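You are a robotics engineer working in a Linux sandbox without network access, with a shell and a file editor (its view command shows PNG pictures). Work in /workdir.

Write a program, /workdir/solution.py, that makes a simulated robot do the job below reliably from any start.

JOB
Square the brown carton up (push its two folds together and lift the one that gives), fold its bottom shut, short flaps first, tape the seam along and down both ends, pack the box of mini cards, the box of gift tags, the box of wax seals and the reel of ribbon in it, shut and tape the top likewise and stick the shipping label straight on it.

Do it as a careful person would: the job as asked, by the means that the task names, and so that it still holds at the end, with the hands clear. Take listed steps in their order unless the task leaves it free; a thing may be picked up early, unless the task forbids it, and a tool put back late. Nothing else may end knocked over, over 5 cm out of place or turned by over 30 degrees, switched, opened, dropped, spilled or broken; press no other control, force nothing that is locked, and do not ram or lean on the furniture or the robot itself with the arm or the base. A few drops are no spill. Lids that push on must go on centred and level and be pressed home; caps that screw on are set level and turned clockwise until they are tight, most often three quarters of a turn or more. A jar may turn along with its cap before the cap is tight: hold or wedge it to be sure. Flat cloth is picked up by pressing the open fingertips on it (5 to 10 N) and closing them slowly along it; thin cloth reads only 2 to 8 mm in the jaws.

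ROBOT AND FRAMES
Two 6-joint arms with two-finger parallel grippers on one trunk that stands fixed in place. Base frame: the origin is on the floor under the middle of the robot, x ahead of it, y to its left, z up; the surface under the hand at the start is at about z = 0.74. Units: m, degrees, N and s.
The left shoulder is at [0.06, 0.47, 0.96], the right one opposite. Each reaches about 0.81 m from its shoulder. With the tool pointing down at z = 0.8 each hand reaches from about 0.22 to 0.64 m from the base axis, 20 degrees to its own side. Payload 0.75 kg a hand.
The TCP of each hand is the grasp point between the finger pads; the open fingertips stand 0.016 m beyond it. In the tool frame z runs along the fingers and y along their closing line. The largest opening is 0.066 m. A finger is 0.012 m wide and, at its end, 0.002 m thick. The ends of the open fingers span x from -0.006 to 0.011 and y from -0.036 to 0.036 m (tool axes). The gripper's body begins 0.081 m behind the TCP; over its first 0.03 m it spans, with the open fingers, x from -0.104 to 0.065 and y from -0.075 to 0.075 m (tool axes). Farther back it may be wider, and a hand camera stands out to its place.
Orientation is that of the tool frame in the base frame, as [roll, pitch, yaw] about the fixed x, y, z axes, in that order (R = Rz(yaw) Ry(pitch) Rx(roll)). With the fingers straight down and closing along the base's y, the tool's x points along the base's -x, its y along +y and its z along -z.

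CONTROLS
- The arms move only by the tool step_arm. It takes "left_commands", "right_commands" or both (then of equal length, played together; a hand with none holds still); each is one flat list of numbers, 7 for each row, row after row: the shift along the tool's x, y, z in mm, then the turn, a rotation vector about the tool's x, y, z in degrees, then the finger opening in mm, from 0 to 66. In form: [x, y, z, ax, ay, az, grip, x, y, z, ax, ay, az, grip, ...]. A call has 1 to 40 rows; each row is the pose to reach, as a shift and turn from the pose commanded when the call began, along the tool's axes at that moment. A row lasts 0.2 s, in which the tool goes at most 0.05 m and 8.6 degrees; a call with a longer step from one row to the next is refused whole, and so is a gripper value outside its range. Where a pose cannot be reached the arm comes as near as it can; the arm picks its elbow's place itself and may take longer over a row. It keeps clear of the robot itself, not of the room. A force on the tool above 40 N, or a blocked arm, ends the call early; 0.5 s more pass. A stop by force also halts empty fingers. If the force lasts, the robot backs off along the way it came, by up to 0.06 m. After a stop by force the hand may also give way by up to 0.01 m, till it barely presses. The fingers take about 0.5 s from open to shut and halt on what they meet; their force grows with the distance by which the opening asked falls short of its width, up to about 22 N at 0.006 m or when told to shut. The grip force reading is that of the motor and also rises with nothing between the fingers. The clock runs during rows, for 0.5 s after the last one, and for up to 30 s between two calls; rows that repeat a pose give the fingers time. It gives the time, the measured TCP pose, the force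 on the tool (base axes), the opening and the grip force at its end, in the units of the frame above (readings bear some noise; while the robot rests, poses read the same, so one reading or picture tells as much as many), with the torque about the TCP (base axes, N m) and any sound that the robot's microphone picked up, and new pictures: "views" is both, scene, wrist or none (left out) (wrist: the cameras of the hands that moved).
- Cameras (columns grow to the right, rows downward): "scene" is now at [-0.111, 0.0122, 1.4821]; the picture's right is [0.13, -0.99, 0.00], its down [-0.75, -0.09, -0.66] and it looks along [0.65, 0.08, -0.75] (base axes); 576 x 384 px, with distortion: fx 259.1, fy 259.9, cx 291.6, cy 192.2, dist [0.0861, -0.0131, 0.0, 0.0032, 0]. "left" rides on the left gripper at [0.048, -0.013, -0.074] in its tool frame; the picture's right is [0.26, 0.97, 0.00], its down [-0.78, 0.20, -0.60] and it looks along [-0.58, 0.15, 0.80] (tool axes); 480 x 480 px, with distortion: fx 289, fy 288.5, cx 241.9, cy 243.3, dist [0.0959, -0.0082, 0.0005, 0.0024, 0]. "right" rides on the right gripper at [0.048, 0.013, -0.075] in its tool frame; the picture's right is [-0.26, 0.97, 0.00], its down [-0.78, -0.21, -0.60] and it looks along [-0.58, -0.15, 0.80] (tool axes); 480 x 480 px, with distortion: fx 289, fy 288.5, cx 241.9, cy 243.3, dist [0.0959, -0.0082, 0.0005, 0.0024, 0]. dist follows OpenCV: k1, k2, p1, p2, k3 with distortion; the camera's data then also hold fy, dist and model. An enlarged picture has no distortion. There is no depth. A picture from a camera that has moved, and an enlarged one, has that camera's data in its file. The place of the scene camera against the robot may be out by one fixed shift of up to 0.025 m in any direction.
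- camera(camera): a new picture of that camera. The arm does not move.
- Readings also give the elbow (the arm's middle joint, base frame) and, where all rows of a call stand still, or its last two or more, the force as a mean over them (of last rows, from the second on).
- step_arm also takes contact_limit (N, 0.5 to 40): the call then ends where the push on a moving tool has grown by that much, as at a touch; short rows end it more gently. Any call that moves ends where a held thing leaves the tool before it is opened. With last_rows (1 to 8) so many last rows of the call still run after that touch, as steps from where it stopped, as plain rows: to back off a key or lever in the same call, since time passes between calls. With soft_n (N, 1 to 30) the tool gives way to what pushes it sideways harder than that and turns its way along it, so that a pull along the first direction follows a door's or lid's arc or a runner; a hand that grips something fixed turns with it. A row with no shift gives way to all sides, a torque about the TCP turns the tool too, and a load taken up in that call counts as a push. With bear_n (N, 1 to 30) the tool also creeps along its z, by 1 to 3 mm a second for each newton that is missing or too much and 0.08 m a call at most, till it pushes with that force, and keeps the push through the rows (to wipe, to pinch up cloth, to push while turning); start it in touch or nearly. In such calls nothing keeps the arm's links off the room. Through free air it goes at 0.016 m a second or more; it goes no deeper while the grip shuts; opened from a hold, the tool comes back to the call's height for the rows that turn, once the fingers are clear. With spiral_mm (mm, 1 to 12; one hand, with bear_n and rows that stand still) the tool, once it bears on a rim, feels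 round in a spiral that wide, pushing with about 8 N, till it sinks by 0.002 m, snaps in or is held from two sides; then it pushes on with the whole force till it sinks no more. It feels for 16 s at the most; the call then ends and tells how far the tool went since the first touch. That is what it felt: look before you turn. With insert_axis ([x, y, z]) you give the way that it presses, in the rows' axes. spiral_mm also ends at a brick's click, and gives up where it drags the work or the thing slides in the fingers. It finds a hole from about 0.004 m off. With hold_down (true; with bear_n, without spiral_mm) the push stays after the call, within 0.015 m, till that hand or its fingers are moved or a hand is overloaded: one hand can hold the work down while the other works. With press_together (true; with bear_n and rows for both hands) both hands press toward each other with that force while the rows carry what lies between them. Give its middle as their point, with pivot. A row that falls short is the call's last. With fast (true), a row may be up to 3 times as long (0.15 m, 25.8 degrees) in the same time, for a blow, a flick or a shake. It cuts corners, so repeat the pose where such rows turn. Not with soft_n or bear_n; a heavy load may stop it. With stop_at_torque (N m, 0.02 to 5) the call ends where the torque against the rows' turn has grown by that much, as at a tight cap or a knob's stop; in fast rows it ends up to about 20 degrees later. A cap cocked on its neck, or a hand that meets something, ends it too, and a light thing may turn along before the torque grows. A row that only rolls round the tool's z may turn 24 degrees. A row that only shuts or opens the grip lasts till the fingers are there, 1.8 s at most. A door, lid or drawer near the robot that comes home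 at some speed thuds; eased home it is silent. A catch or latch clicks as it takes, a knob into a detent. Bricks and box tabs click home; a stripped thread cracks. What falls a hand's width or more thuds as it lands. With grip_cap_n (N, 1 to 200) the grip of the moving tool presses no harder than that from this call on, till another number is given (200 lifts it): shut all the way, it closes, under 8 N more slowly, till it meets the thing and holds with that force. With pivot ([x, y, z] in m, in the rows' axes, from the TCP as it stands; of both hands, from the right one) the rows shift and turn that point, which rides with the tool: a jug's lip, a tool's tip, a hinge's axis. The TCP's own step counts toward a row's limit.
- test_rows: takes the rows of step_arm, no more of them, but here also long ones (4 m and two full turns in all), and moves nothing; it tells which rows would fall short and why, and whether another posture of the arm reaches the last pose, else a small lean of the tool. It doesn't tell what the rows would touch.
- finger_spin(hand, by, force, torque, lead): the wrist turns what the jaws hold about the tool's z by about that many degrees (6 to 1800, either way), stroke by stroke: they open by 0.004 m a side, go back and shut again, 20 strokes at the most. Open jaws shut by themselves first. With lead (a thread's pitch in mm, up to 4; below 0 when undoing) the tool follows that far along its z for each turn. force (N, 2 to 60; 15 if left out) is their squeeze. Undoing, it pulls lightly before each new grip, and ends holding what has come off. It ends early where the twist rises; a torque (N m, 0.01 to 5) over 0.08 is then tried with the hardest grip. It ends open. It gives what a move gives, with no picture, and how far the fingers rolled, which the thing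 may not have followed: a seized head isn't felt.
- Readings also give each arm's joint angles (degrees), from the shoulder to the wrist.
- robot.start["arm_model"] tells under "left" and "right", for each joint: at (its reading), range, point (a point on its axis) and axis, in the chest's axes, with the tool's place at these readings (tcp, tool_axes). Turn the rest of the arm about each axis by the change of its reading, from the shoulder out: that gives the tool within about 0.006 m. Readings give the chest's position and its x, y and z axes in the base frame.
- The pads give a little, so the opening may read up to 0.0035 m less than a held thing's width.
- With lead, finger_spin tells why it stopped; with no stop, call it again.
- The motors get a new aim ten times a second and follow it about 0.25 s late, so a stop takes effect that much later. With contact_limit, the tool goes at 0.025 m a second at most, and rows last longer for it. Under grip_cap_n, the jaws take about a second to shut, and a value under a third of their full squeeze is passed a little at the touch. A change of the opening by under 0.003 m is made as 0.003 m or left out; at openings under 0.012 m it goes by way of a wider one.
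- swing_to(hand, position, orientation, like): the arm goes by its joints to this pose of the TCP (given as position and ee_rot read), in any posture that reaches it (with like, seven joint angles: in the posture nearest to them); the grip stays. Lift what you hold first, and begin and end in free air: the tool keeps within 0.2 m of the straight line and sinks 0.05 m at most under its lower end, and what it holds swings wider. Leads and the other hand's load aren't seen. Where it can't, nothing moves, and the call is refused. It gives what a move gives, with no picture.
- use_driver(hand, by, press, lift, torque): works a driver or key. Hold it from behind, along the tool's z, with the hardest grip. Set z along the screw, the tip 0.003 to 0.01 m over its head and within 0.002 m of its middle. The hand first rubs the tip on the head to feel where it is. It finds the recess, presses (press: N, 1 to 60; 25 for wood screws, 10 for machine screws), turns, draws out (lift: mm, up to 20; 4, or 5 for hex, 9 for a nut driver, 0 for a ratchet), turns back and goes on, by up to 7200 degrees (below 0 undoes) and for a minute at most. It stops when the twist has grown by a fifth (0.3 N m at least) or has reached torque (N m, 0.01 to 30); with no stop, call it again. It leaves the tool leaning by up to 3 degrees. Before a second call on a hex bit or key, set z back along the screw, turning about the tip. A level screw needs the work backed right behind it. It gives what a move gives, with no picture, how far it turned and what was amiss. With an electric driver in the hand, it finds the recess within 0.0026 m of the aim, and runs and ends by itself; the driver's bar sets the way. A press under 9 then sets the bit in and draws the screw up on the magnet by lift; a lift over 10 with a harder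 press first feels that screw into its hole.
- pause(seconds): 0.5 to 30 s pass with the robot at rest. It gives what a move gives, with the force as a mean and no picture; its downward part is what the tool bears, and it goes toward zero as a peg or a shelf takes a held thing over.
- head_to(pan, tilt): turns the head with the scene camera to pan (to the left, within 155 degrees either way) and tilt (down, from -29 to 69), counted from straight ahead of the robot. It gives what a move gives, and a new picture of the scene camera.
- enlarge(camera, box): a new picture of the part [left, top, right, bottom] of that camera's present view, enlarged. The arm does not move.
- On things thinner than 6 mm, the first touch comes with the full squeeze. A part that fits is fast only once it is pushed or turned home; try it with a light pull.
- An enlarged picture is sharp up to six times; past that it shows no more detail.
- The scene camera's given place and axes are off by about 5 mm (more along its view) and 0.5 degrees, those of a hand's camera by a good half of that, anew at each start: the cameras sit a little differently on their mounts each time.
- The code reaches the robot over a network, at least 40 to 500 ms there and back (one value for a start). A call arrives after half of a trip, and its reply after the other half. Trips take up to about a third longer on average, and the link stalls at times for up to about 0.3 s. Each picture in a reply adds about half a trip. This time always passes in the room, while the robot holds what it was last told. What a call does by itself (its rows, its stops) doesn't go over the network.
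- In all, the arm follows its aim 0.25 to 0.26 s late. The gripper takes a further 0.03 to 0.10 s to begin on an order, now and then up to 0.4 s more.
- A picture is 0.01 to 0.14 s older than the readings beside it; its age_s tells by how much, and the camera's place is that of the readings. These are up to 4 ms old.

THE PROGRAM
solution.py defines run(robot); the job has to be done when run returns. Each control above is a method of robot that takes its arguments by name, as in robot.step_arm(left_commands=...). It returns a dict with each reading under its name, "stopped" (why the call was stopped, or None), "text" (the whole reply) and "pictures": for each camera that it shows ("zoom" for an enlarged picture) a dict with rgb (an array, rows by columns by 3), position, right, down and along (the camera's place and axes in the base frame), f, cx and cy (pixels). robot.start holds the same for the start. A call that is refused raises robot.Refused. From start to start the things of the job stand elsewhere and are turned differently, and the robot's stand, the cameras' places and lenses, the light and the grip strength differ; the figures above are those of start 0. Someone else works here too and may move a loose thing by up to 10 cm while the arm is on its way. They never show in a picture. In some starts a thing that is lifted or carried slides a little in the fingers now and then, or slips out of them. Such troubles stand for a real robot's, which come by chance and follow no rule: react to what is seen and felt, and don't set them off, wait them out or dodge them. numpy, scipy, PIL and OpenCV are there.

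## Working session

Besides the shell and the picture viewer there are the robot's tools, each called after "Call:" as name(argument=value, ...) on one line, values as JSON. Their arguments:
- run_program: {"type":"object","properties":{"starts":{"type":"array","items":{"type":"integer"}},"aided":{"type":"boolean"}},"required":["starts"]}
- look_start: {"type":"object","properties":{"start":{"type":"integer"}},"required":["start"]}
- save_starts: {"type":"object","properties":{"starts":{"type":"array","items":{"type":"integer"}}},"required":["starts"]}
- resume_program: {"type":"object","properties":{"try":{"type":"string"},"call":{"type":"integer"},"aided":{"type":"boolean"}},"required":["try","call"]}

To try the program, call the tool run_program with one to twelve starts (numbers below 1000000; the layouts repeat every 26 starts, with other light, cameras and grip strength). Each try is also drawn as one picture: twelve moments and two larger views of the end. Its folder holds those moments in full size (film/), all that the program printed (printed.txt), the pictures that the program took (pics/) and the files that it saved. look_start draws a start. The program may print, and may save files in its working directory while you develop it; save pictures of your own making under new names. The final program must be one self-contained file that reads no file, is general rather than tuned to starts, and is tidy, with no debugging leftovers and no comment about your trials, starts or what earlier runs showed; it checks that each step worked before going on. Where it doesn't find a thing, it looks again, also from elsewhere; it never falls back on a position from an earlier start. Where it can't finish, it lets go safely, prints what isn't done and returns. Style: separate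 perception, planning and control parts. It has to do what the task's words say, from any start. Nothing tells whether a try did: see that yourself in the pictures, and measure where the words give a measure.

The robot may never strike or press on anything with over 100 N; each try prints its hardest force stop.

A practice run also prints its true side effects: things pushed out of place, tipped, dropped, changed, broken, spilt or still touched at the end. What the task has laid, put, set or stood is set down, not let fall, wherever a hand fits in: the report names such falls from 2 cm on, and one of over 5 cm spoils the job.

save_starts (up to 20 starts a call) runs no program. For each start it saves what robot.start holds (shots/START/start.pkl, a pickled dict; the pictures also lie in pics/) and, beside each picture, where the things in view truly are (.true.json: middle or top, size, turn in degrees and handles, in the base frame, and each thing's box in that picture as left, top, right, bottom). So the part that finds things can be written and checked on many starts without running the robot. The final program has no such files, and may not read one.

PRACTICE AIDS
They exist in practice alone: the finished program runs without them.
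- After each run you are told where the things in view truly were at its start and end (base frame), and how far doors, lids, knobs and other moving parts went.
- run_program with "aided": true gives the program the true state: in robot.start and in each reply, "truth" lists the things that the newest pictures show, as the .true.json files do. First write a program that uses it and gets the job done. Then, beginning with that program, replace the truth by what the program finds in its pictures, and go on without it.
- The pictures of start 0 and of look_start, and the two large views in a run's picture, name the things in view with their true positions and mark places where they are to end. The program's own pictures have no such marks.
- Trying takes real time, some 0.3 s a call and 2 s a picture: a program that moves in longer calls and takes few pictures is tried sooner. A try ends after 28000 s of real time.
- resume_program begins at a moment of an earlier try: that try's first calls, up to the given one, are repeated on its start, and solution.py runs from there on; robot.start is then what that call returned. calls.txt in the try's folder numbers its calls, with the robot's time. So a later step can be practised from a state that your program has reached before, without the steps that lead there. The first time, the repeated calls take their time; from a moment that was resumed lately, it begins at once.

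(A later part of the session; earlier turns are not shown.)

```bash
cd /workdir; cat dev/job.py
```

```text
class Skill:
    """A part of the job."""

    def __init__(self, world):
        self.world, self.rig = world, world.rig

    def persist(self, action, tries=3):
        """Does something; after a trouble, it clears the hands and begins again."""
        for _ in range(tries - 1):
            try:
                return action()
            except Trouble as trouble:
                print(f'#{self.rig.n} TROUBLE', trouble, where())  #R print('Trying again, as %s.' % trouble)
                self.rig.withdraw()
        return action()


class Calibrating(Skill):
    def calibrate(self):
        """Learns the errors of joints and cameras from pictures of the flat carton."""
        rig, world = self.rig, self.world
        rig.calibration = Calibration()
        place, view = world.see_flat()
        sights = [('scene', view, None, sight_flat(view, place))]
        for side in SIDES:
            for pose in calibration_poses(side, vec(*place[:2], TABLE)):
                with contextlib.suppress(Refusal):
                    rig.swing(side, pose)
                    rig.call('pause', seconds=0.5)
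                    view = world.eyes.hand(side)
                    sights.append((side, view, rig.joints(side), sight_flat(view, place)))
            rig.park(side)
        if norm((world.see_flat()[0] - place) * (1, 1, 0.003)) > 0.003:
            raise Trouble('the flat carton does not lie still')
        _, miss = rig.calibration.fit([sight for sight in sights if sight[3] is not None], place)
        print('calibration', miss, [s[3] is not None for s in sights], rig.calibration.zero, rig.calibration.mount)  #D
        if miss > 0.002:
            raise Trouble('the cameras and arms could not be calibrated')
        for side in SIDES:
            rig.swing(side, parked(side))

    def run(self):
        self.persist(self.calibrate)


class Handling(Skill):
    """Moves the goods."""

    def take(self, name, side, hold):
        """Tells whether the good was where it had been seen, and is in the hand now."""
        rig, top = self.rig, self.world.goods[name]
        pose = top @ grasp(*hold)
        rig.swing(side, raised(side, backed(pose, 0.07)), pose)
        rig.go({side: backed(pose, 0.07)}, grip=66)
        rig.settle(side)
        score, seen = find_good(self.world.eyes.hand(side), name, near=top.p)
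        turn = wrap(yaw_of(seen) - yaw_of(top), 180)
        print(f'#{rig.n} hand', name, side, hold, round(float(score), 2), mm(seen.p - top.p), round(turn, 1))  #D
        if score > 0.3 and norm(seen.p - top.p) < 0.015 and abs(turn) < 10:
            pose = level(*seen.p, yaw_of(top) + turn) @ grasp(*hold)
            rig.go({side: backed(pose, 0.028)}, speed=0.1)
            rig.settle(side)
            rig.go({side: pose}, speed=0.05)
            rig.jaws(side, 0)
            print('   width', rig.width(side))  #D
            if abs(rig.width(side) + 0.002 - GOODS[name][0][1]) > 0.005:
                rig.jaws(side, 66)
        rig.go({side: [backed(pose, 0.06), raised(side, backed(pose, 0.06))]}, speed=0.12)
        return rig.holds(side)

    def set_down(self, side, pose, height):
        """Lowers what the hand holds from a height to its place, and lets go."""
        rig, over = self.rig, raised(side, pose, height)
        rig.swing(side, raised(side, pose), over, pose)
        rig.go({side: over}, speed=0.1)
        rig.settle(side)
        if not rig.holds(side):
            raise Slipped('what the hand held has left it')
        rig.go({side: pose}, speed=0.06)
        rig.jaws(side, 1000 * rig.width(side) + 9)
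        rig.go({side: [backed(pose, 0.03), over, raised(side, pose)]}, speed=0.1)

    def drag(self, ways):
        """Presses the shut fingertips on something and takes it along."""
        rig = self.rig
        for s, way in ways.items():
            rig.swing(s, raised(s, way[0]), *way)
        rig.go({s: way[0].shifted(0.02 * Z) for s, way in ways.items()}, grip=0)
        rig.settle(*ways)
        rig.go({s: [pose.shifted(-0.009 * Z) for pose in way] for s, way in ways.items()}, speed=0.05)
        rig.go({s: [way[-1].shifted(0.03 * Z), raised(s, way[-1])] for s, way in ways.items()}, speed=0.12)

    def shift(self, name, carton, room):
        """Makes the next move that brings a good out of a room and within easy reach. Tells whether there was one."""
        world = self.world
        errand = Errand(name, world.goods[name], world.obstacles(name) + carton, room, world.bare).plan()
        if errand:
            kind, (side, *move) = errand
            print(f'#{self.rig.n}', kind, name, side, f3((move[1] if kind == 'carry' else move[0][-1]).p))  #D
            if kind == 'drag':
                self.drag({side: move[0]})
            elif self.take(name, side, move[0]):
                self.set_down(side, move[1].shifted(0.001 * Z), 0.81)
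            self.rig.park()
        return bool(errand)


class Squaring(Handling):
    def __init__(self, world):
        super().__init__(world)
        self.lifts, self.radius = itertools.cycle((-0.001, -0.0025, 0, -0.0015, 0.001, -0.003)), FACE

    def make_room(self):
        """Moves goods out of the way, and slides the flat carton to where both hands can work on it."""
        world, stuck = self.world, set()
        world.tools = tool_blocks(world.see_gun(), world.see_label())
        for _ in range(16):
            place = world.see_flat()[0]
            world.see_goods()
            way, in_way = plan_squaring(place, world.goods, world.tools)
            print(f'#{self.rig.n} flat', f3(place), '->', f3(way[-1]), in_way)  #D
            awkward = [name for name, top in world.goods.items()
                       if name not in stuck and not packing_grasp(name, top, [DECK] + world.tools)]
            for name in sorted(in_way, key=lambda name: -world.goods[name].p[1]) + awkward:
                if self.shift(name, [flat_block(place)], working_room(way)):
                    break
                stuck.add(name)
            else:
                if norm((way[-1] - place) * (1, 1, 0.002)) < 0.005:
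                    world.front, world.corner = front_of(place), 2.0
                    return
                self.drag(plan_slide(way))
        raise Trouble('no room could be made for the carton')

    def reach_folds(self, right, pitch):
        """Sets the left fingertips against the near fold, and the right ones at a pose."""
        rig, front, corner = self.rig, self.world.front, self.world.corner
        rig.swing('left', stop_pose(front, 0.02, 0.12, pitch), *(stop_pose(front, 0, 0, steep) for steep in (pitch, 48, 38)))
        rig.swing('right', right.shifted(0.1 * Z), *(lift_pose(front, angle) for angle in range(0, 151, 15)))
        self.world.see_lying(corner)
        if norm(self.world.front.p - front.p) > 0.008:
            raise Trouble('the carton does not lie still')
        rig.go({'left': stop_pose(front, 0.004, 0.016, pitch), 'right': right.shifted(0.012 * Z)}, grip=50)
        rig.settle(*SIDES)
        rig.go({'left': stop_pose(front, 0.004, -0.004, pitch), 'right': right}, speed=0.04)
        self.world.front = front

    def lift_fold(self):
        """Pushes the two folds of the flat carton together, and lifts the one that gives."""
        rig, front, lift = self.rig, self.world.front, next(self.lifts)
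        self.reach_folds(fold_pose(front, 0, -0.012, lift), 73)
        rig.go({'right': fold_pose(front, 0, -0.003, lift)}, speed=0.04)
        rig.settle('right', within=0.0012)
        rig.show('near', ['right'])  #D
        rig.go({'right': [fold_pose(front, 0, 0.007, lift), fold_pose(front, 0, 0.016, lift + 0.003)]}, speed=0.03)
        rig.show('pushed', ['right'])  #D
        rig.go({'right': [fold_pose(front, *step) for step in ((7, 0.017), (10, 0.024), (15, 0.03))]}, speed=0.04)
        self.world.see_lying(3, 24, 36, 48)
        if self.world.corner < 20:
            raise Trouble('the fold does not rise')

    def meet_fold(self):
        """Sets the fingertips on the raised fold of a carton that has sprung part of the way back."""
        front, angle = self.world.front, self.world.corner + 1.4 + 400 * next(self.lifts)
        self.reach_folds(lift_pose(front, angle, SHORT + 0.02), 73)
        self.rig.settle('right', within=0.0012)
        self.rig.go({'right': [lift_pose(front, angle, SHORT + 0.002), lift_pose(front, angle + 1.2, SHORT - 0.01)]}, speed=0.03)

    def sweep(self, angles):
        """Takes the fold round through these angles, bearing on it no harder than is needed to keep the carton down."""
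        for angle in angles:
            self.rig.go({'right': lift_pose(self.world.front, angle, self.radius)}, speed=0.055)
            print('    sweep', round(angle), mm(self.radius), mm(radius_of(self.world.front, self.rig.pose('right'))), self.rig.force('right'))  #D
            self.radius = max(self.radius + max(0.0004 * (norm(self.rig.force('right')) - 22), -0.003), FACE)

    def raise_walls(self):
        rig, world = self.rig, self.world
        self.radius = max(radius_of(world.front, rig.pose('right')) - 0.005, FACE)
        self.sweep(np.arange(64, world.corner + 3, -8)[::-1])
        world.see_lying(52, 64)
        if world.corner < 56:
            raise Trouble('the walls do not rise')
        rig.go({'left': stop_pose(world.front, -0.002, 0, 38)})

    def bend_creases(self):
        """Swings the walls past square, and holds them there for so long that they stay square."""
        rig, world, angle = self.rig, self.world, WIDEST + 2
        self.sweep((72, 82, 92))
        world.see_lying(80, 92)
        if world.corner < 83:
            raise Trouble('the walls do not follow the hand')
        self.sweep((102, 112, 122))
        rig.go({'left': [stop_pose(world.front, 0.05, 0.03, 38), stop_pose(world.front, 0.11, 0.15, 38)]})
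        world.see_lying(112, 124)
        for _ in range(3):
            self.sweep([angle])
            world.see_lying(124, 135)
            if world.corner > WIDEST - 1:
                break
            angle += min(1 + WIDEST - world.corner, 6)
        rig.call('pause', seconds=5)
        back = [lift_pose(world.front, a, self.radius + 0.008) for a in np.linspace(angle - 5, 70, 7)]
        rig.go({'right': back + [lift_pose(world.front, 45, 0.22), lift_pose(world.front, 45, 0.22).shifted(0.08 * Z)]}, speed=0.12)
        rig.park('right', 'left')
        world.see_lying(78, 90)

    def square(self):
        world = self.world
        try:
            if world.front is not None:
                world.see_lying()
        except Trouble:
            world.front = None
        if world.front is None or world.corner < 7:
            self.make_room()
            self.lift_fold()
            self.raise_walls()
        elif world.corner < 62:
            self.meet_fold()
            self.raise_walls()
        elif world.corner < 88:
            self.reach_folds(lift_pose(world.front, world.corner - 14), 38)
            self.radius = FACE
        if world.corner < 88:
            self.bend_creases()
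        if world.corner < 88:
            raise Trouble('the carton does not stay square')

    def stand_up(self):
        """Takes the squared carton by a flap and stands it upside down on the site."""
        rig, world = self.rig, self.world
        self.square()
        start = lying_carton(*world.front.p[:2], yaw_of(world.front), world.corner).pose
        poses = standing_up(start.shifted(SHORT / 2 * cos(world.corner) * start.R[:, 0]), SITE)
        before, way, after = pinch_ways(poses)
        rig.swing('left', *before, *way)
        rig.go({'left': before[1:]}, grip=45)
        rig.settle('left')
        rig.go({'left': way[0]}, speed=0.08)
        rig.jaws('left', 0)
        rig.show('pinch', ['left'])  #D
        if not rig.holds('left'):
            raise Trouble('the flap is not between the fingers')
        rig.go({'left': way[1:]}, speed=0.1)
        rig.settle('left')
        rig.go({'left': after[0]}, speed=0.04)
        rig.jaws('left', 30)
        rig.go({'left': after[1:]})
        rig.park('left')
        world.expect_standing(SITE, upright=False)
        world.see_standing(spread=4)

    def run(self):
        self.persist(self.stand_up, 10)


class Placing(Skill):
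    """Moves the standing carton."""

    def carry(self, plan):
        """Takes the carton between the shut fingertips of both hands, moves it and lets go."""
        if plan is None:
            raise Trouble('the carton is out of reach')
        rig = self.rig
        come, ways, leave = ({s: plan[s][part] for s in SIDES} for part in range(3))
        for s in SIDES:
            rig.swing(s, *come[s], *ways[s])
            rig.go({s: come[s][1:]}, grip=0)
        rig.settle(*SIDES)
        rig.go({s: ways[s][0] for s in SIDES}, speed=0.03)
        rig.go({s: ways[s][1:-1] for s in SIDES}, speed=0.07, spin=28)
        carry_note(self.world, 'carried')  #D
        with contextlib.suppress(Stopped):
            rig.go({s: ways[s][-1] for s in SIDES}, speed=0.04)
        carry_note(self.world, 'down')  #D
        rig.go({s: leave[s][0] for s in SIDES}, speed=0.04, grip=12)
        carry_note(self.world, 'left')  #D
        rig.go({s: leave[s][1:] for s in SIDES})
        rig.park()

    def centre(self, site, leeway):
        """Brings the carton to a site, unless it has been seen near enough to it."""
        world = self.world
        for _ in range(3):
            if norm(world.rim.p[:2] - site[:2]) < leeway and abs(yaw_of(world.rim) - site[2]) < 350 * leeway:
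                return
            self.carry(moving_over(world.rim, world.flaps, site))
            world.rim, leeway = rim_of(site, world.upright), leeway + 0.003
            world.see_standing(spread=4)


class Folding(Placing):
    def __init__(self, world):
        super().__init__(world)
        self.jammed = False

    def push_short_flaps(self):
        """Pushes both short flaps in at once; they spring half of the way back."""
        rig, world = self.rig, self.world
        world.see_standing()
        self.centre(PACKING_SITE if world.upright else SITE, 0.035)
        rim, start = world.rim, min(world.flaps[1], world.flaps[3], 0)
        for s in SIDES:
            rig.swing(s, short_flap_pose(rim, s, start, 0.14, 0.06), *(short_flap_pose(rim, s, a) for a in (start, 45, 90)))
        rig.go({s: short_flap_pose(rim, s, start, gap=0.025) for s in SIDES}, grip=0)
        rig.settle(*SIDES)
        rig.go({s: [short_flap_pose(rim, s, a) for a in np.linspace(start, 88, 7)] for s in SIDES}, speed=0.05)
        rig.go({s: [short_flap_pose(rim, s, a) for a in (70, 40)] + [short_flap_pose(rim, s, 0, 0.13, 0.05)] for s in SIDES}, speed=0.1)
        rig.park()
        world.see_standing((world.flaps[0], 48, world.flaps[2], 48), world.flaps)
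        if min(world.flaps[1], world.flaps[3]) < 25:
            raise Trouble('the short flaps do not fold')

    def crease(self, side, opening=21):
        """Folds a short flap against its wall between the jaws, and holds it there for so long that it stays down."""
< truncated lines 316-395 >
...n_shown(pitch)}, spin=25)
            angle = self.world.see_grip()[1]
            if not 3 < angle < 39:
                break
            pitch = max(pitch + angle - 43, -12)
        self.rig.go({'right': gun_shown(90 - angle)}, spin=25)
        self.grip, angle = self.world.see_grip()
        if not 33 < angle < 58:
            raise Trouble('the tape gun does not sit well in the hand')

    def put_gun(self):
        """Stands the gun on its nose where that lay, and lets it swing down between the fingers."""
        rig = self.rig
        for _ in range(3):
            with contextlib.suppress(Stopped):
                if rig.goal('right').p[2] < 1.09:
                    rig.go({'right': raised('right', rig.goal('right'), 1.1)}, speed=0.08)
        rig.go({'right': [gun_shown(pitch) for pitch in (60, 100, 62)]}, spin=30)
        grip, angle = self.world.see_grip()
        top = np.clip(angle + 50, 25, 75)
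        way = [gun_lifted(self.home, top * t, 78 + (top - angle - 78) * t, grip @ PINCH) for t in np.linspace(1, 0, 15)]
        rig.go({'right': [way[0].shifted(0.1 * Z), way[0].shifted(0.02 * Z)]}, spin=25)
        rig.settle('right')
        rig.go({'right': [pose.shifted(-0.002 * Z) for pose in way]}, speed=0.08, spin=25)
        rig.jaws('right', 44)
        rig.go({'right': way[-1].shifted(0.12 * Z)}, speed=0.12)
        rig.park('right')

    def roller_to(self, *places, **options):
        """Moves the gun through these places, and tells what was heard on the way."""
        self.rig.heard = ''
        self.rig.go({'right': [gun_pose(self.world.rim, *place) @ self.grip for place in places]}, **options)
        return self.rig.heard

    def roller_height(self, hand):
        """How high the roller's axle is above the carton's upper face, with the hand at this pose."""
        return (hand @ self.grip.inv() @ ROLLER - self.world.rim.p)[2] - CARD

    def roll(self, along):
        """Rolls along the seam. Tells whether tape was heard to come off the roll; if not, the roller bears down harder from then on."""
        heard = self.roller_to((along, -self.depth, *ON_SEAM), speed=0.028)
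        tape_note(self, 'roll %.3f %s' % (self.depth, heard))  #D
        if 'rip' not in heard and self.depth < 0.03:
            self.depth += 0.01
            self.roller_to((along, -self.depth, *ON_SEAM), speed=0.028)
        return 'rip' in heard and 'snap' not in heard

    def climb_edge(self, lag):
        """Takes the roller from the near wall on to the flaps. Tells whether the tape has come along in one piece."""
        self.depth = 0.012
        for up, along in ((0.021 + lag, -0.089), (0.028 + lag, -0.0855), (0.035 + lag, -0.082)):
            self.roller_to((-0.088, 0.008 + lag), (-0.088, up), speed=0.02, spin=10, rest=1)
            heard = self.roller_to((along - 0.001, up), (along, -self.depth, *ON_SEAM), speed=0.025)
            tape_note(self, 'landed %.3f' % lag)  #D
            if self.roller_height(self.rig.pose('right')) > 0:
                return 'snap' not in heard and (self.roll(-0.052) or self.roll(-0.036))
        raise Trouble('the tape gun does not get over the edge')

    def tape_near_end(self):
        """Rolls the tape up the near wall and over its edge, pressing harder each time, until it is heard to come off the roll."""
        rig, square = self.rig, (0, 0, 88.5 - self.world.corner, 0)
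        self.roller_to((0, 0.05, 3, -0.11), (-0.15, 0.05, 3, -0.06), (-0.14, 0.015, *square), (-0.13, -0.056, *square))
        rig.settle('right')
        for bend in (8, 12, 16, 19):
            self.roller_to((-0.112, -0.056, *square), (-0.104, -0.056, *square, bend), speed=0.04, spin=12)
            tape_note(self, 'in %d' % bend)  #D
            if 'rip' in self.roller_to((-0.104, -0.03, *square, bend + 1), speed=0.02):
                lag = np.clip(self.roller_height(rig.goal('right')) - self.roller_height(rig.pose('right')), 0, 0.014)
                self.roller_to((-0.104, -0.013 + lag, *square, bend + 3), speed=0.02)
                if self.climb_edge(lag) or bend > 12:
                    return
                self.roller_to((-0.06, 0.035), (-0.135, 0.035), (-0.135, 0, *square), speed=0.08)
            self.roller_to((-0.12, -0.03, *square), speed=0.04, spin=12)
        raise Trouble('the tape does not stick')

    def tape_along(self):
        """Rolls the tape along the seam, after the left hand has made way."""
        rig, rim = self.rig, self.world.rim
        over = [hold_pose(rim, 0.045, 0, 0.02), hold_pose(rim, 0.03, 0.06, 0.03, -70), hold_pose(rim, 0, 0.055, 0.02, -75)]
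        rig.go({'left': over}, speed=0.08)
        rig.go({'left': hold_pose(rim, 0, 0.055, -0.03, -75)}, speed=0.05)
        for along in (0.01, 0.055, 0.1):
            self.roll(along)

    def tape_far_end(self):
        """Presses the tape to the far wall, harder until it is heard, rolls it down, and tilts the gun until its blade cuts."""
        turn = 92.5 - self.world.corner
        self.roller_to((0.104, -0.008), (0.104, 0.016), speed=0.03)
        self.roller_to((0.11, 0.018, 20), (0.118, 0.018, 45), (0.128, 0.014, 70, 0, turn), (0.126, -0.002, 70, 0, turn),
                       speed=0.04, spin=20)
        self.rig.settle('right', within=0.003)
        for along, up in ((0.093, -0.001), (0.083, 0.002), (0.073, 0.005)):
            if 'rip' in self.roller_to((along, up, 70, 0, turn), speed=0.025):
                break
        tape_note(self, 'pressed %.3f' % along)  #D
        self.roller_to((along, -0.03, 70, 0, turn), speed=0.02)
        tape_note(self, 'down')  #D
        self.roller_to((0.1, -0.04, 45, 0, turn), (0.1, -0.046, 28, 0, turn), speed=0.03, spin=18)
        self.roller_to((0.145, -0.046, 25, 0, turn), (0.16, 0.08, 3), speed=0.06, spin=20)

    def seal(self):
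        rig, world = self.rig, self.world
        world.see_standing(world.flaps, SHUT, *((a, 92, b, 92) for a, b in itertools.product((-50, 0, 45), repeat=2)), favour=0.02)
        if self.jammed:
            self.jammed = False
            for side in SIDES:
                self.crease(side, 15)
        self.centre(TAPING_SITE, 0.013)
        self.fold_long_flaps()
        self.pick_gun()
        try:
            self.swing_gun()
            self.tape_near_end()
            self.tape_along()
            self.tape_far_end()
        finally:
            if rig.holds('right'):
                self.put_gun()
        rig.go({'left': [rig.goal('left').shifted(0.06 * Z), hold_pose(world.rim, 0, 0.07, 0.08, -75)]})
        rig.park('left')
        world.see_standing(SHUT, (45, 92, 45, 92), spread=3)
        if min(world.flaps) < 85:
            raise Trouble('the tape does not hold the flaps')

    def run(self):
        for _ in range(3):
            self.persist(self.seal, 4)
            if self.world.see_tape() > 0.03:
                return
        raise Flaw('the tape does not run down both ends')


class Turning(Placing):
    def turn_over(self):
        world = self.world
        world.see_which_way_up()
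        if not world.upright:
            self.centre(TURNING_SITE, 0.014)
            self.carry(turning_over(world.rim))
            world.upright = True
            world.see_which_way_up()
        if not world.upright:
            raise Trouble('the carton has not turned over')

    def spread_flaps(self, long, angle):
        """Bends two of the top flaps outward, to make room for a hand."""
        rig, world = self.rig, self.world
        world.see_standing()
        self.centre(PACKING_SITE, 0.022)
        ways = {s: [spread_pose(world.rim, s, long, a) for a in np.linspace(0, angle, 8)] for s in SIDES}
        starts = {s: spread_pose(world.rim, s, long, 0, 0.022 if long else 0.034) for s in SIDES}
        for s in SIDES:
            rig.swing(s, raised(s, ways[s][3], 0.98), starts[s], *ways[s])
        rig.go({s: [starts[s].shifted(0.06 * Z), starts[s].shifted(0.035 * Z)] for s in SIDES}, grip=0)
        rig.settle(*SIDES)
        rig.go({s: [starts[s]] + ways[s] for s in SIDES}, speed=0.05)
        rig.go({s: [ways[s][5], ways[s][3], raised(s, ways[s][3], 0.98)] for s in SIDES}, speed=0.1)
        rig.park()
        world.see_standing((-55 * long, -35) * 2, world.flaps)
        if max(world.flaps[1 - long::2]) > -15:
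            raise Trouble('the top flaps do not spread')

    def run(self):
        self.persist(self.turn_over)
        self.persist(lambda: self.spread_flaps(False, 80))
        self.persist(lambda: self.spread_flaps(True, 118))


class Packing(Handling, Placing):
    def pack(self, name):
        world = self.world
        for _ in range(6):
            self.rig.park()
            world.see_standing()
            self.centre(PACKING_SITE, 0.035)
            world.see_goods()
            choice = packing_grasp(name, world.goods[name], world.obstacles(name), world.rim)
            if choice is None:
                carton = open_carton_blocks(world.rim)
                if not self.shift(name, carton, carton):
                    raise Trouble('the %s is out of reach' % name)
            elif self.take(name, *choice):
                self.set_down(choice[0], packing_pose(world.rim, name, choice[0], choice[1][1]), 0.9)
                del world.goods[name]
                return self.rig.park()
        raise Trouble('the %s could not be taken' % name)

    def run(self):
        for name in GOODS:
            self.persist(lambda: self.pack(name), 4)
        self.world.see_standing()  #D
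        goods_note(self.world)  #D


class Labelling(Placing):
    def __init__(self, world):
        super().__init__(world)
        self.depths, self.in_hand = itertools.cycle((-0.037, -0.031, -0.034)), False

    def dab(self, *places):
        rim = self.world.rim
        self.rig.go({'left': [dab_pose(rim, along, up) for along in places for up in (0.012, -0.009, -0.009, 0.012)]}, speed=0.06)

    def pinch(self, label, pitch):
        """Shuts the fingers on the label's free end and lets that bend up; nearer to the end, if they meet the feeder's lip."""
        rig, depth = self.rig, next(self.depths)
        for back in (0, 0.005, 0.01):
            with contextlib.suppress(Stopped):
                rig.go({'right': label_pinch(label, depth - back, -0.003, pitch)}, speed=0.05, grip=12 + 0.55 * pitch)
                rig.settle('right')
                rig.jaws('right', 0)
                rig.show('label', ['right'])  #D
                rig.go({'right': label_pinch(label, depth - back, (back - depth - 0.016) * sin(pitch), pitch)}, speed=0.05, rest=1)
                rig.show('label', ['right'])  #D
                if rig.width('right') < 0.0015:
                    return
            with contextlib.suppress(Stopped):
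                rig.jaws('right', 12 + 0.55 * pitch)
        raise Trouble('the label could not be taken')

    def fetch(self):
        """Draws the label off its feeder by its free end, and brings it over the carton."""
        self.centre(label_site(self.world.see_label()), 0.02)
        rig, rim, label = self.rig, self.world.rim, self.world.see_label()
        pitch = label_pitch(label, self.world.see_gun())
        steps = (-0.12, 0.12), (-0.08, 0.012), (-0.075, 0.01), (-0.13, 0.04), (-0.15, 0.13)
        high, before, *out = (label_pinch(label, *step, pitch) for step in steps)
        way = [out[-1].toward(label_pose(rim, 0.05, 0.12), t) for t in np.linspace(0, 1, 7)]
        print('pitch', pitch, slack('right', high, before, *way, label_pose(rim, 0.03, 0)))  #D
        rig.swing('right', high, label_pinch(label, -0.03, 0, pitch), *way, label_pose(rim, 0.03, 0))
        rig.go({'right': before}, grip=12 + 0.55 * pitch)
        rig.settle('right')
        self.pinch(label, pitch)
        self.in_hand = True
        rig.go({'right': out[:2]}, speed=0.04)
        rig.go({'right': way}, speed=0.12)

    def lay(self):
        """Lays the label on the carton, holds it there while the right hand lets go, and dabs it down."""
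        rig, rim = self.rig, self.world.rim
        rig.go({'right': label_pose(rim, 0.019, 0.07)}, speed=0.12)
        rig.settle('right')
        label_note(self.world, 'hover')  #D
        rig.swing('left', dab_pose(rim, -0.07, 0.1), dab_pose(rim, 0.04, 0))
        rig.go({'left': dab_pose(rim, -0.06, 0.03)}, grip=36)
        rig.settle('left')
        self.in_hand = False
        rig.go({'right': [label_pose(rim, *step) for step in ((0.019, 0.045), (0.027, 0.032), (0.032, 0.018))]}, speed=0.04)
        self.dab(-0.04)
        rig.go({'right': label_pose(rim, 0.035, 0.006)}, speed=0.05)
        rig.go({'left': [dab_pose(rim, -0.01, 0.018), dab_pose(rim, -0.01, -0.008)]}, speed=0.05)
        rig.jaws('right', 8)
        rig.go({'right': label_pose(rim, 0.075, 0.01)}, speed=0.03)
        rig.go({'right': label_pose(rim, 0.13, 0.08), 'left': dab_pose(rim, -0.01, 0.018)}, speed=0.1)
        rig.park('right')
        self.dab(*np.linspace(-0.04, 0.04, 5))
        rig.jaws('left', 4)
        self.dab(*np.linspace(0.04, -0.04, 5))
        rig.go({'left': dab_pose(rim, -0.06, 0.1)})
        rig.park()

    def stick(self):
        """Returns by how many degrees the label is askew."""
        world = self.world
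        world.see_standing(SHUT, spread=3)
        if self.in_hand:
            self.rig.swing('right', label_pose(world.rim, 0.05, 0.14), label_pose(world.rim, 0.03, 0))
        else:
            self.fetch()
        self.lay()
        world.see_standing(SHUT, spread=3)
        score, label = find_stuck_label(world.eyes.close_up(world.rim.p, 0.14), world.rim)
        print('stuck', score, mm(world.rim.inv() @ label.p), yaw_of(label) - yaw_of(world.rim))  #D
        label_note(world, 'end')  #D
        if score < 0.5:
            raise Trouble('the label is not on the carton')
        return abs(wrap(yaw_of(label) - yaw_of(world.rim), 180))

    def run(self):
        if self.persist(self.stick) > 8:
            raise Flaw('the label sticks askew')


def stages(world):
    folding, taping = Folding(world), Taping(world)
    return [('getting ready', Calibrating(world)), ('squaring the carton', Squaring(world)),
            ('folding the short bottom flaps', folding), ('shutting and taping the bottom', taping),
            ('turning the carton upright', Turning(world)), ('packing', Packing(world)),
            ('folding the short top flaps', folding), ('shutting and taping the top', taping), ('labelling', Labelling(world))]


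def run(robot):
    rig = Rig(robot)
    todo = stages(World(rig))
    while todo:
        name, skill = todo[0]
        try:
            skill.run()
        except Flaw as flaw:
            print('Not well done: %s (%s).' % (name, flaw))
        except Exception as trouble:
            rig.withdraw()
            print('Stopped (%s). Not done: %s.' % (trouble, ', '.join(name for name, _ in todo)))
            return
        del todo[0]
    print('The carton is packed, taped and labelled.')
```

```bash
cd /workdir; sed -n 312,400p dev/job.py; cat dev/world.py
```

```text
            raise Trouble('the short flaps do not fold')

    def crease(self, side, opening=21):
        """Folds a short flap against its wall between the jaws, and holds it there for so long that it stays down."""
        rig, world, flap = self.rig, self.world, SHORT_FLAP[side]
        rig.swing(side, pliers_pose(world.rim, side, 0.1))
        rig.go({side: pliers_pose(world.rim, side, 0.06)}, grip=46)
        rig.settle(side)
        rig.go({side: pliers_pose(world.rim, side, -0.036)}, speed=0.05)
        rig.show('pliers', [side])  #D
        for step in (opening + 10, opening, opening):
            rig.jaws(side, step)
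        rig.call('pause', seconds=12)
        rig.jaws(side, 46)
        rig.go({side: pliers_pose(world.rim, side, 0.1)}, speed=0.1)
        rig.park(side)
        world.see_standing(*(np.where(np.arange(4) == flap, angle, world.flaps) for angle in (92, 46)), favour=0.075)
        if world.flaps[flap] < 82:
            raise Trouble('a short flap does not stay down')

    def fold_long_flaps(self):
        """Pushes both long flaps down, and leaves the left hand holding them across the seam."""
        rig, world = self.rig, self.world
        rim = world.rim
        ways = {s: long_flap_way(rim, s, min(world.flaps[LONG_FLAP[s]], 0)) for s in SIDES}
        for s in SIDES:
            rig.swing(s, *ways[s])
        rig.go({s: ways[s][1] for s in SIDES}, grip=0)
        rig.settle(*SIDES)
        self.jammed = True
        rig.go({s: ways[s][2:] for s in SIDES}, speed=0.05)
        self.jammed = False
        world.flaps = vec(45, 92, 45, 92)
        world.see_standing((85, 92, 85, 92), spread=8)
        if norm(world.rim.p - rim.p) > 0.005:
            rim = world.rim
            rig.go({s: [long_flap_pose(rim, s, *step) for step in LONG_FOLD[s][2:]] for s in SIDES}, speed=0.05)
        rig.go({'left': [long_flap_pose(rim, 'left', 0.045, 0.03), long_flap_pose(rim, 'left', 0.03, 0.065)]}, speed=0.1)
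        rig.go({'left': hold_pose(rim, 0.045, 0.018, 0.052)}, grip=66)
        rig.settle('left')
        rig.go({'left': [hold_pose(rim, 0.045, *step) for step in ((0.012, 0.036), (0.002, 0.018), (-0.002, -0.028))]}, speed=0.05)
        rig.go({'right': [long_flap_pose(rim, 'right', 0.04, 0.025), long_flap_pose(rim, 'right', -0.06, 0.1)]}, speed=0.1)
        rig.park('right')
        world.see_standing(SHUT, spread=3)
        if min(world.flaps) < 82:
            raise Trouble('the long flaps do not shut')

    def run(self):
        self.persist(self.push_short_flaps)
        for side in SIDES:
            self.persist(lambda: self.crease(side))


class Taping(Folding):
    def __init__(self, world):
        super().__init__(world)
        self.home, self.grip, self.depth = None, None, 0.0

    def pick_gun(self):
        rig, world = self.rig, self.world
        for _ in range(3):
            gun = world.see_gun()
            way = [gun_lifted(gun, rise, 80 - 0.35 * rise) for rise in range(0, 41, 10)]
            way += [Pose(way[-1].p + up * Z, gun.R @ pointing(56, 0)) for up in (0.06, 0.17)]
            rig.swing('right', way[0].shifted(0.15 * Z), *way)
            rig.go({'right': way[0].shifted(0.05 * Z)}, grip=44)
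            rig.settle('right')
            if norm(find_gun(world.eyes.close_up(gun.p, 0.2), gun.p)[1] @ ROLL - gun @ ROLL) < 0.005:
                rig.go({'right': way[0]}, speed=0.05)
                rig.jaws('right', 0)
                if abs(rig.width('right') - 0.022) < 0.004:
                    if self.home is None or norm(gun.p - self.home.p) > 0.03:
                        self.home = gun
                    return rig.go({'right': way[1:]}, speed=0.1)
                rig.jaws('right', 44)
            rig.go({'right': way[0].shifted(0.15 * Z)})
            rig.park('right')
        raise Trouble('the tape gun could not be taken')

    def swing_gun(self):
        """Tilts the hand until the gun has swung to the angle that suits taping."""
        pitch = 27
        for _ in range(4):
            self.rig.go({'right': gun_shown(pitch)}, spin=25)
            angle = self.world.see_grip()[1]
            if not 3 < angle < 39:
                break
            pitch = max(pitch + angle - 43, -12)
        self.rig.go({'right': gun_shown(90 - angle)}, spin=25)
class World:
    """What is known of the things on the table, and the looks that keep it up to date."""

    def __init__(self, rig):
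        self.rig, self.eyes = rig, Eyes(rig)
        self.goods, self.tools, self.bare = dict.fromkeys(GOODS), [], None
        self.front, self.corner = None, 0.0
        self.rim, self.upright, self.flaps = None, False, np.zeros(4)

    def see_flat(self):
        """The flat carton's place, and the view that shows it."""
        self.rig.park()
        place = find_flat(self.eyes.scene())
        if place is None:
            raise Trouble('the flat carton is not to be seen')
        view = self.eyes.close_up(vec(*place[:2], TABLE), 0.2)
        return fit_flat(view, place)[0], view

    def fit_carton(self, build, starts, spread, favour=0.0):
        """The numbers of the carton that build makes, fitted from the best of the starts.

        Another start than the first has to be better by favour. With the hands out of the way, a carton that is not
        where it should be is looked for round about."""
        free = all(map(self.rig.is_parked, SIDES))
        starts, fits = np.array(starts, float), []
        for again in range(1 + free):
            if again:
                starts[:, :3] = search_faces(self.eyes.scene(), lambda x: build(x).faces(), starts[0])[:3]
            view = self.eyes.close_up(build(starts[0]).pose.p + 0.015 * Z, 0.18)
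            fits += [fit_faces([view], lambda x: build(x).faces(), start, spread) for start in starts]
            x, share = max(fits, key=lambda fit: fit[1] + favour * (fit is fits[0]))
            note(self, 'lying' if len(x) == 4 else 'standing', x, share, [round(float(f[1]), 2) for f in fits] * (1 < len(fits) < 5))  #D
            if share > 0.56:
                return x
        if share < (0.5 if free else 0.45 if len(x) == 4 else 0.3):
            raise Trouble('the carton is not as it should be')
        return x

    def see_lying(self, *corners):
        """Finds the front wall and the corner's angle of the lying carton, whose corner is near one of those given."""
        starts = [(*self.front.p[:2], yaw_of(self.front), corner) for corner in corners or (self.corner, *range(3, 110, 12))]
        x = self.fit_carton(lambda x: lying_carton(*x), starts, (0.015, 0.015, 5, 12))
        self.front, self.corner = level(x[0], x[1], TABLE, x[2]), x[3]

    def expect_standing(self, place, upright):
        self.upright, self.flaps = upright, np.zeros(4)
        self.rim = rim_of(place, upright)

    def see_standing(self, *guesses, spread=10, favour=0.0):
        """Finds the rim, the corner and the upper flaps of the standing carton, whose flaps are near one of the guesses."""
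        starts = [(*self.rim.p[:2], yaw_of(self.rim), 90, *flaps) for flaps in guesses or [self.flaps]]
        x = self.fit_carton(lambda x: standing_carton(self.upright, *x), starts, (0.015, 0.015, 6, 5) + (spread,) * 4, favour)
        self.rim, self.corner, self.flaps = rim_of(x, self.upright), x[3], x[4:]

    def see_which_way_up(self):
        """Finds the carton, with its bottom shut and its top open, standing as it is thought to or else the other way up."""
        place, first = (*self.rim.p[:2], yaw_of(self.rim)), self.upright
        for upright in (first, not first):
            with contextlib.suppress(Trouble):
                self.expect_standing(place, upright)
                return self.see_standing(np.zeros(4) if upright else SHUT, spread=4)
        self.expect_standing(place, first)
        raise Trouble('the carton does not stand')

    def see_from_hand(self, side, pose):
        self.rig.swing(side, pose)
        self.rig.jaws(side, 66)
        view = self.eyes.hand(side)
        self.rig.park(side)
        return view

    def seek(self, name, find, radius, least, *spots):
        """Finds a tool with the scene camera, or else with the right hand's camera over these spots of the table."""
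        _, pose = find(self.eyes.scene())
        score, pose = find(self.eyes.close_up(pose.p, radius), pose.p)
        for spot in spots:
            if score < least and not self.rig.holds('right'):
                score, pose = find(self.see_from_hand('right', over_view('right', spot)), spot)
        print(name, round(float(score), 2), f3(pose.p[:2]), round(yaw_of(pose), 1))  #D
        if score < least:
            raise Trouble('the %s is not to be seen' % name)
        return pose

    def see_gun(self):
        return self.seek('tape gun', find_gun, 0.2, 0.4, vec(0.52, -0.3, TABLE), vec(0.45, -0.42, TABLE))

    def see_label(self):
        return self.seek('label', find_label, 0.12, 0.45, vec(0.66, -0.26, TABLE))

    def see_grip(self):
        """The hand's pose on the gun that it holds, and its angle to the handle."""
        hand = self.rig.pose('right')
        score, grip = fit_held_gun(self.eyes.close_up(hand.p - 0.09 * Z, 0.17), hand)
        print(f'#{self.rig.n} grip', round(score, 2), grip)  #D
        return grip_on_gun(*grip), grip[0]

    def see_tape(self):
        """How far the shorter end of the tape runs down its wall."""
        near = near_leg(self.eyes.close_up(self.rim.p - 0.02 * Z, 0.15), self.rim, self.corner)
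        far = far_leg(self.see_from_hand('right', far_wall_view(self.rim)), self.rim, self.corner)
        print(f'#{self.rig.n} leg', mm(near), mm(far))  #D
        return min(near, far)

    def see_goods(self):
        """Finds the goods that are not packed yet, and the bare table between them."""
        self.bare = bare_table(self.eyes.scene())
        found = dict.fromkeys(self.goods, (0, None))
        for y in (0.17, -0.2):
            missing = [name for name in found if found[name][0] < 0.7]
            view = self.eyes.close_up(vec(0.45, y, TABLE), 0.28) if missing else None
            found.update({name: max(found[name], find_good(view, name), key=lambda f: f[0]) for name in missing})
        spots = [np.clip(top.p, (0.5, -0.2, TABLE), (0.6, 0.25, TABLE))
                 for name, top in self.goods.items() if top and found[name][0] < 0.55]
        for spot in spots + [vec(0.54, 0.08, TABLE), vec(0.54, -0.06, TABLE), vec(0.35, 0.2, TABLE)]:
            side, missing = 'left' if spot[1] > 0 else 'right', [name for name in found if found[name][0] < 0.55]
            view = self.see_from_hand(side, over_view(side, spot)) if missing else None
            found.update({name: max(found[name], find_good(view, name, near=spot), key=lambda f: f[0]) for name in missing})
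        print(f'#{self.rig.n} goods', [(round(float(score), 2), f3(top.p[:2]), round(yaw_of(top))) for score, top in found.values()])  #D
        for name, (score, top) in found.items():
            if score < 0.45:
                raise Trouble('the %s is not to be seen' % name)
            self.goods[name] = top

    def obstacles(self, name):
        return [DECK] + self.tools + [good_block(other, top) for other, top in self.goods.items() if other != name]
```

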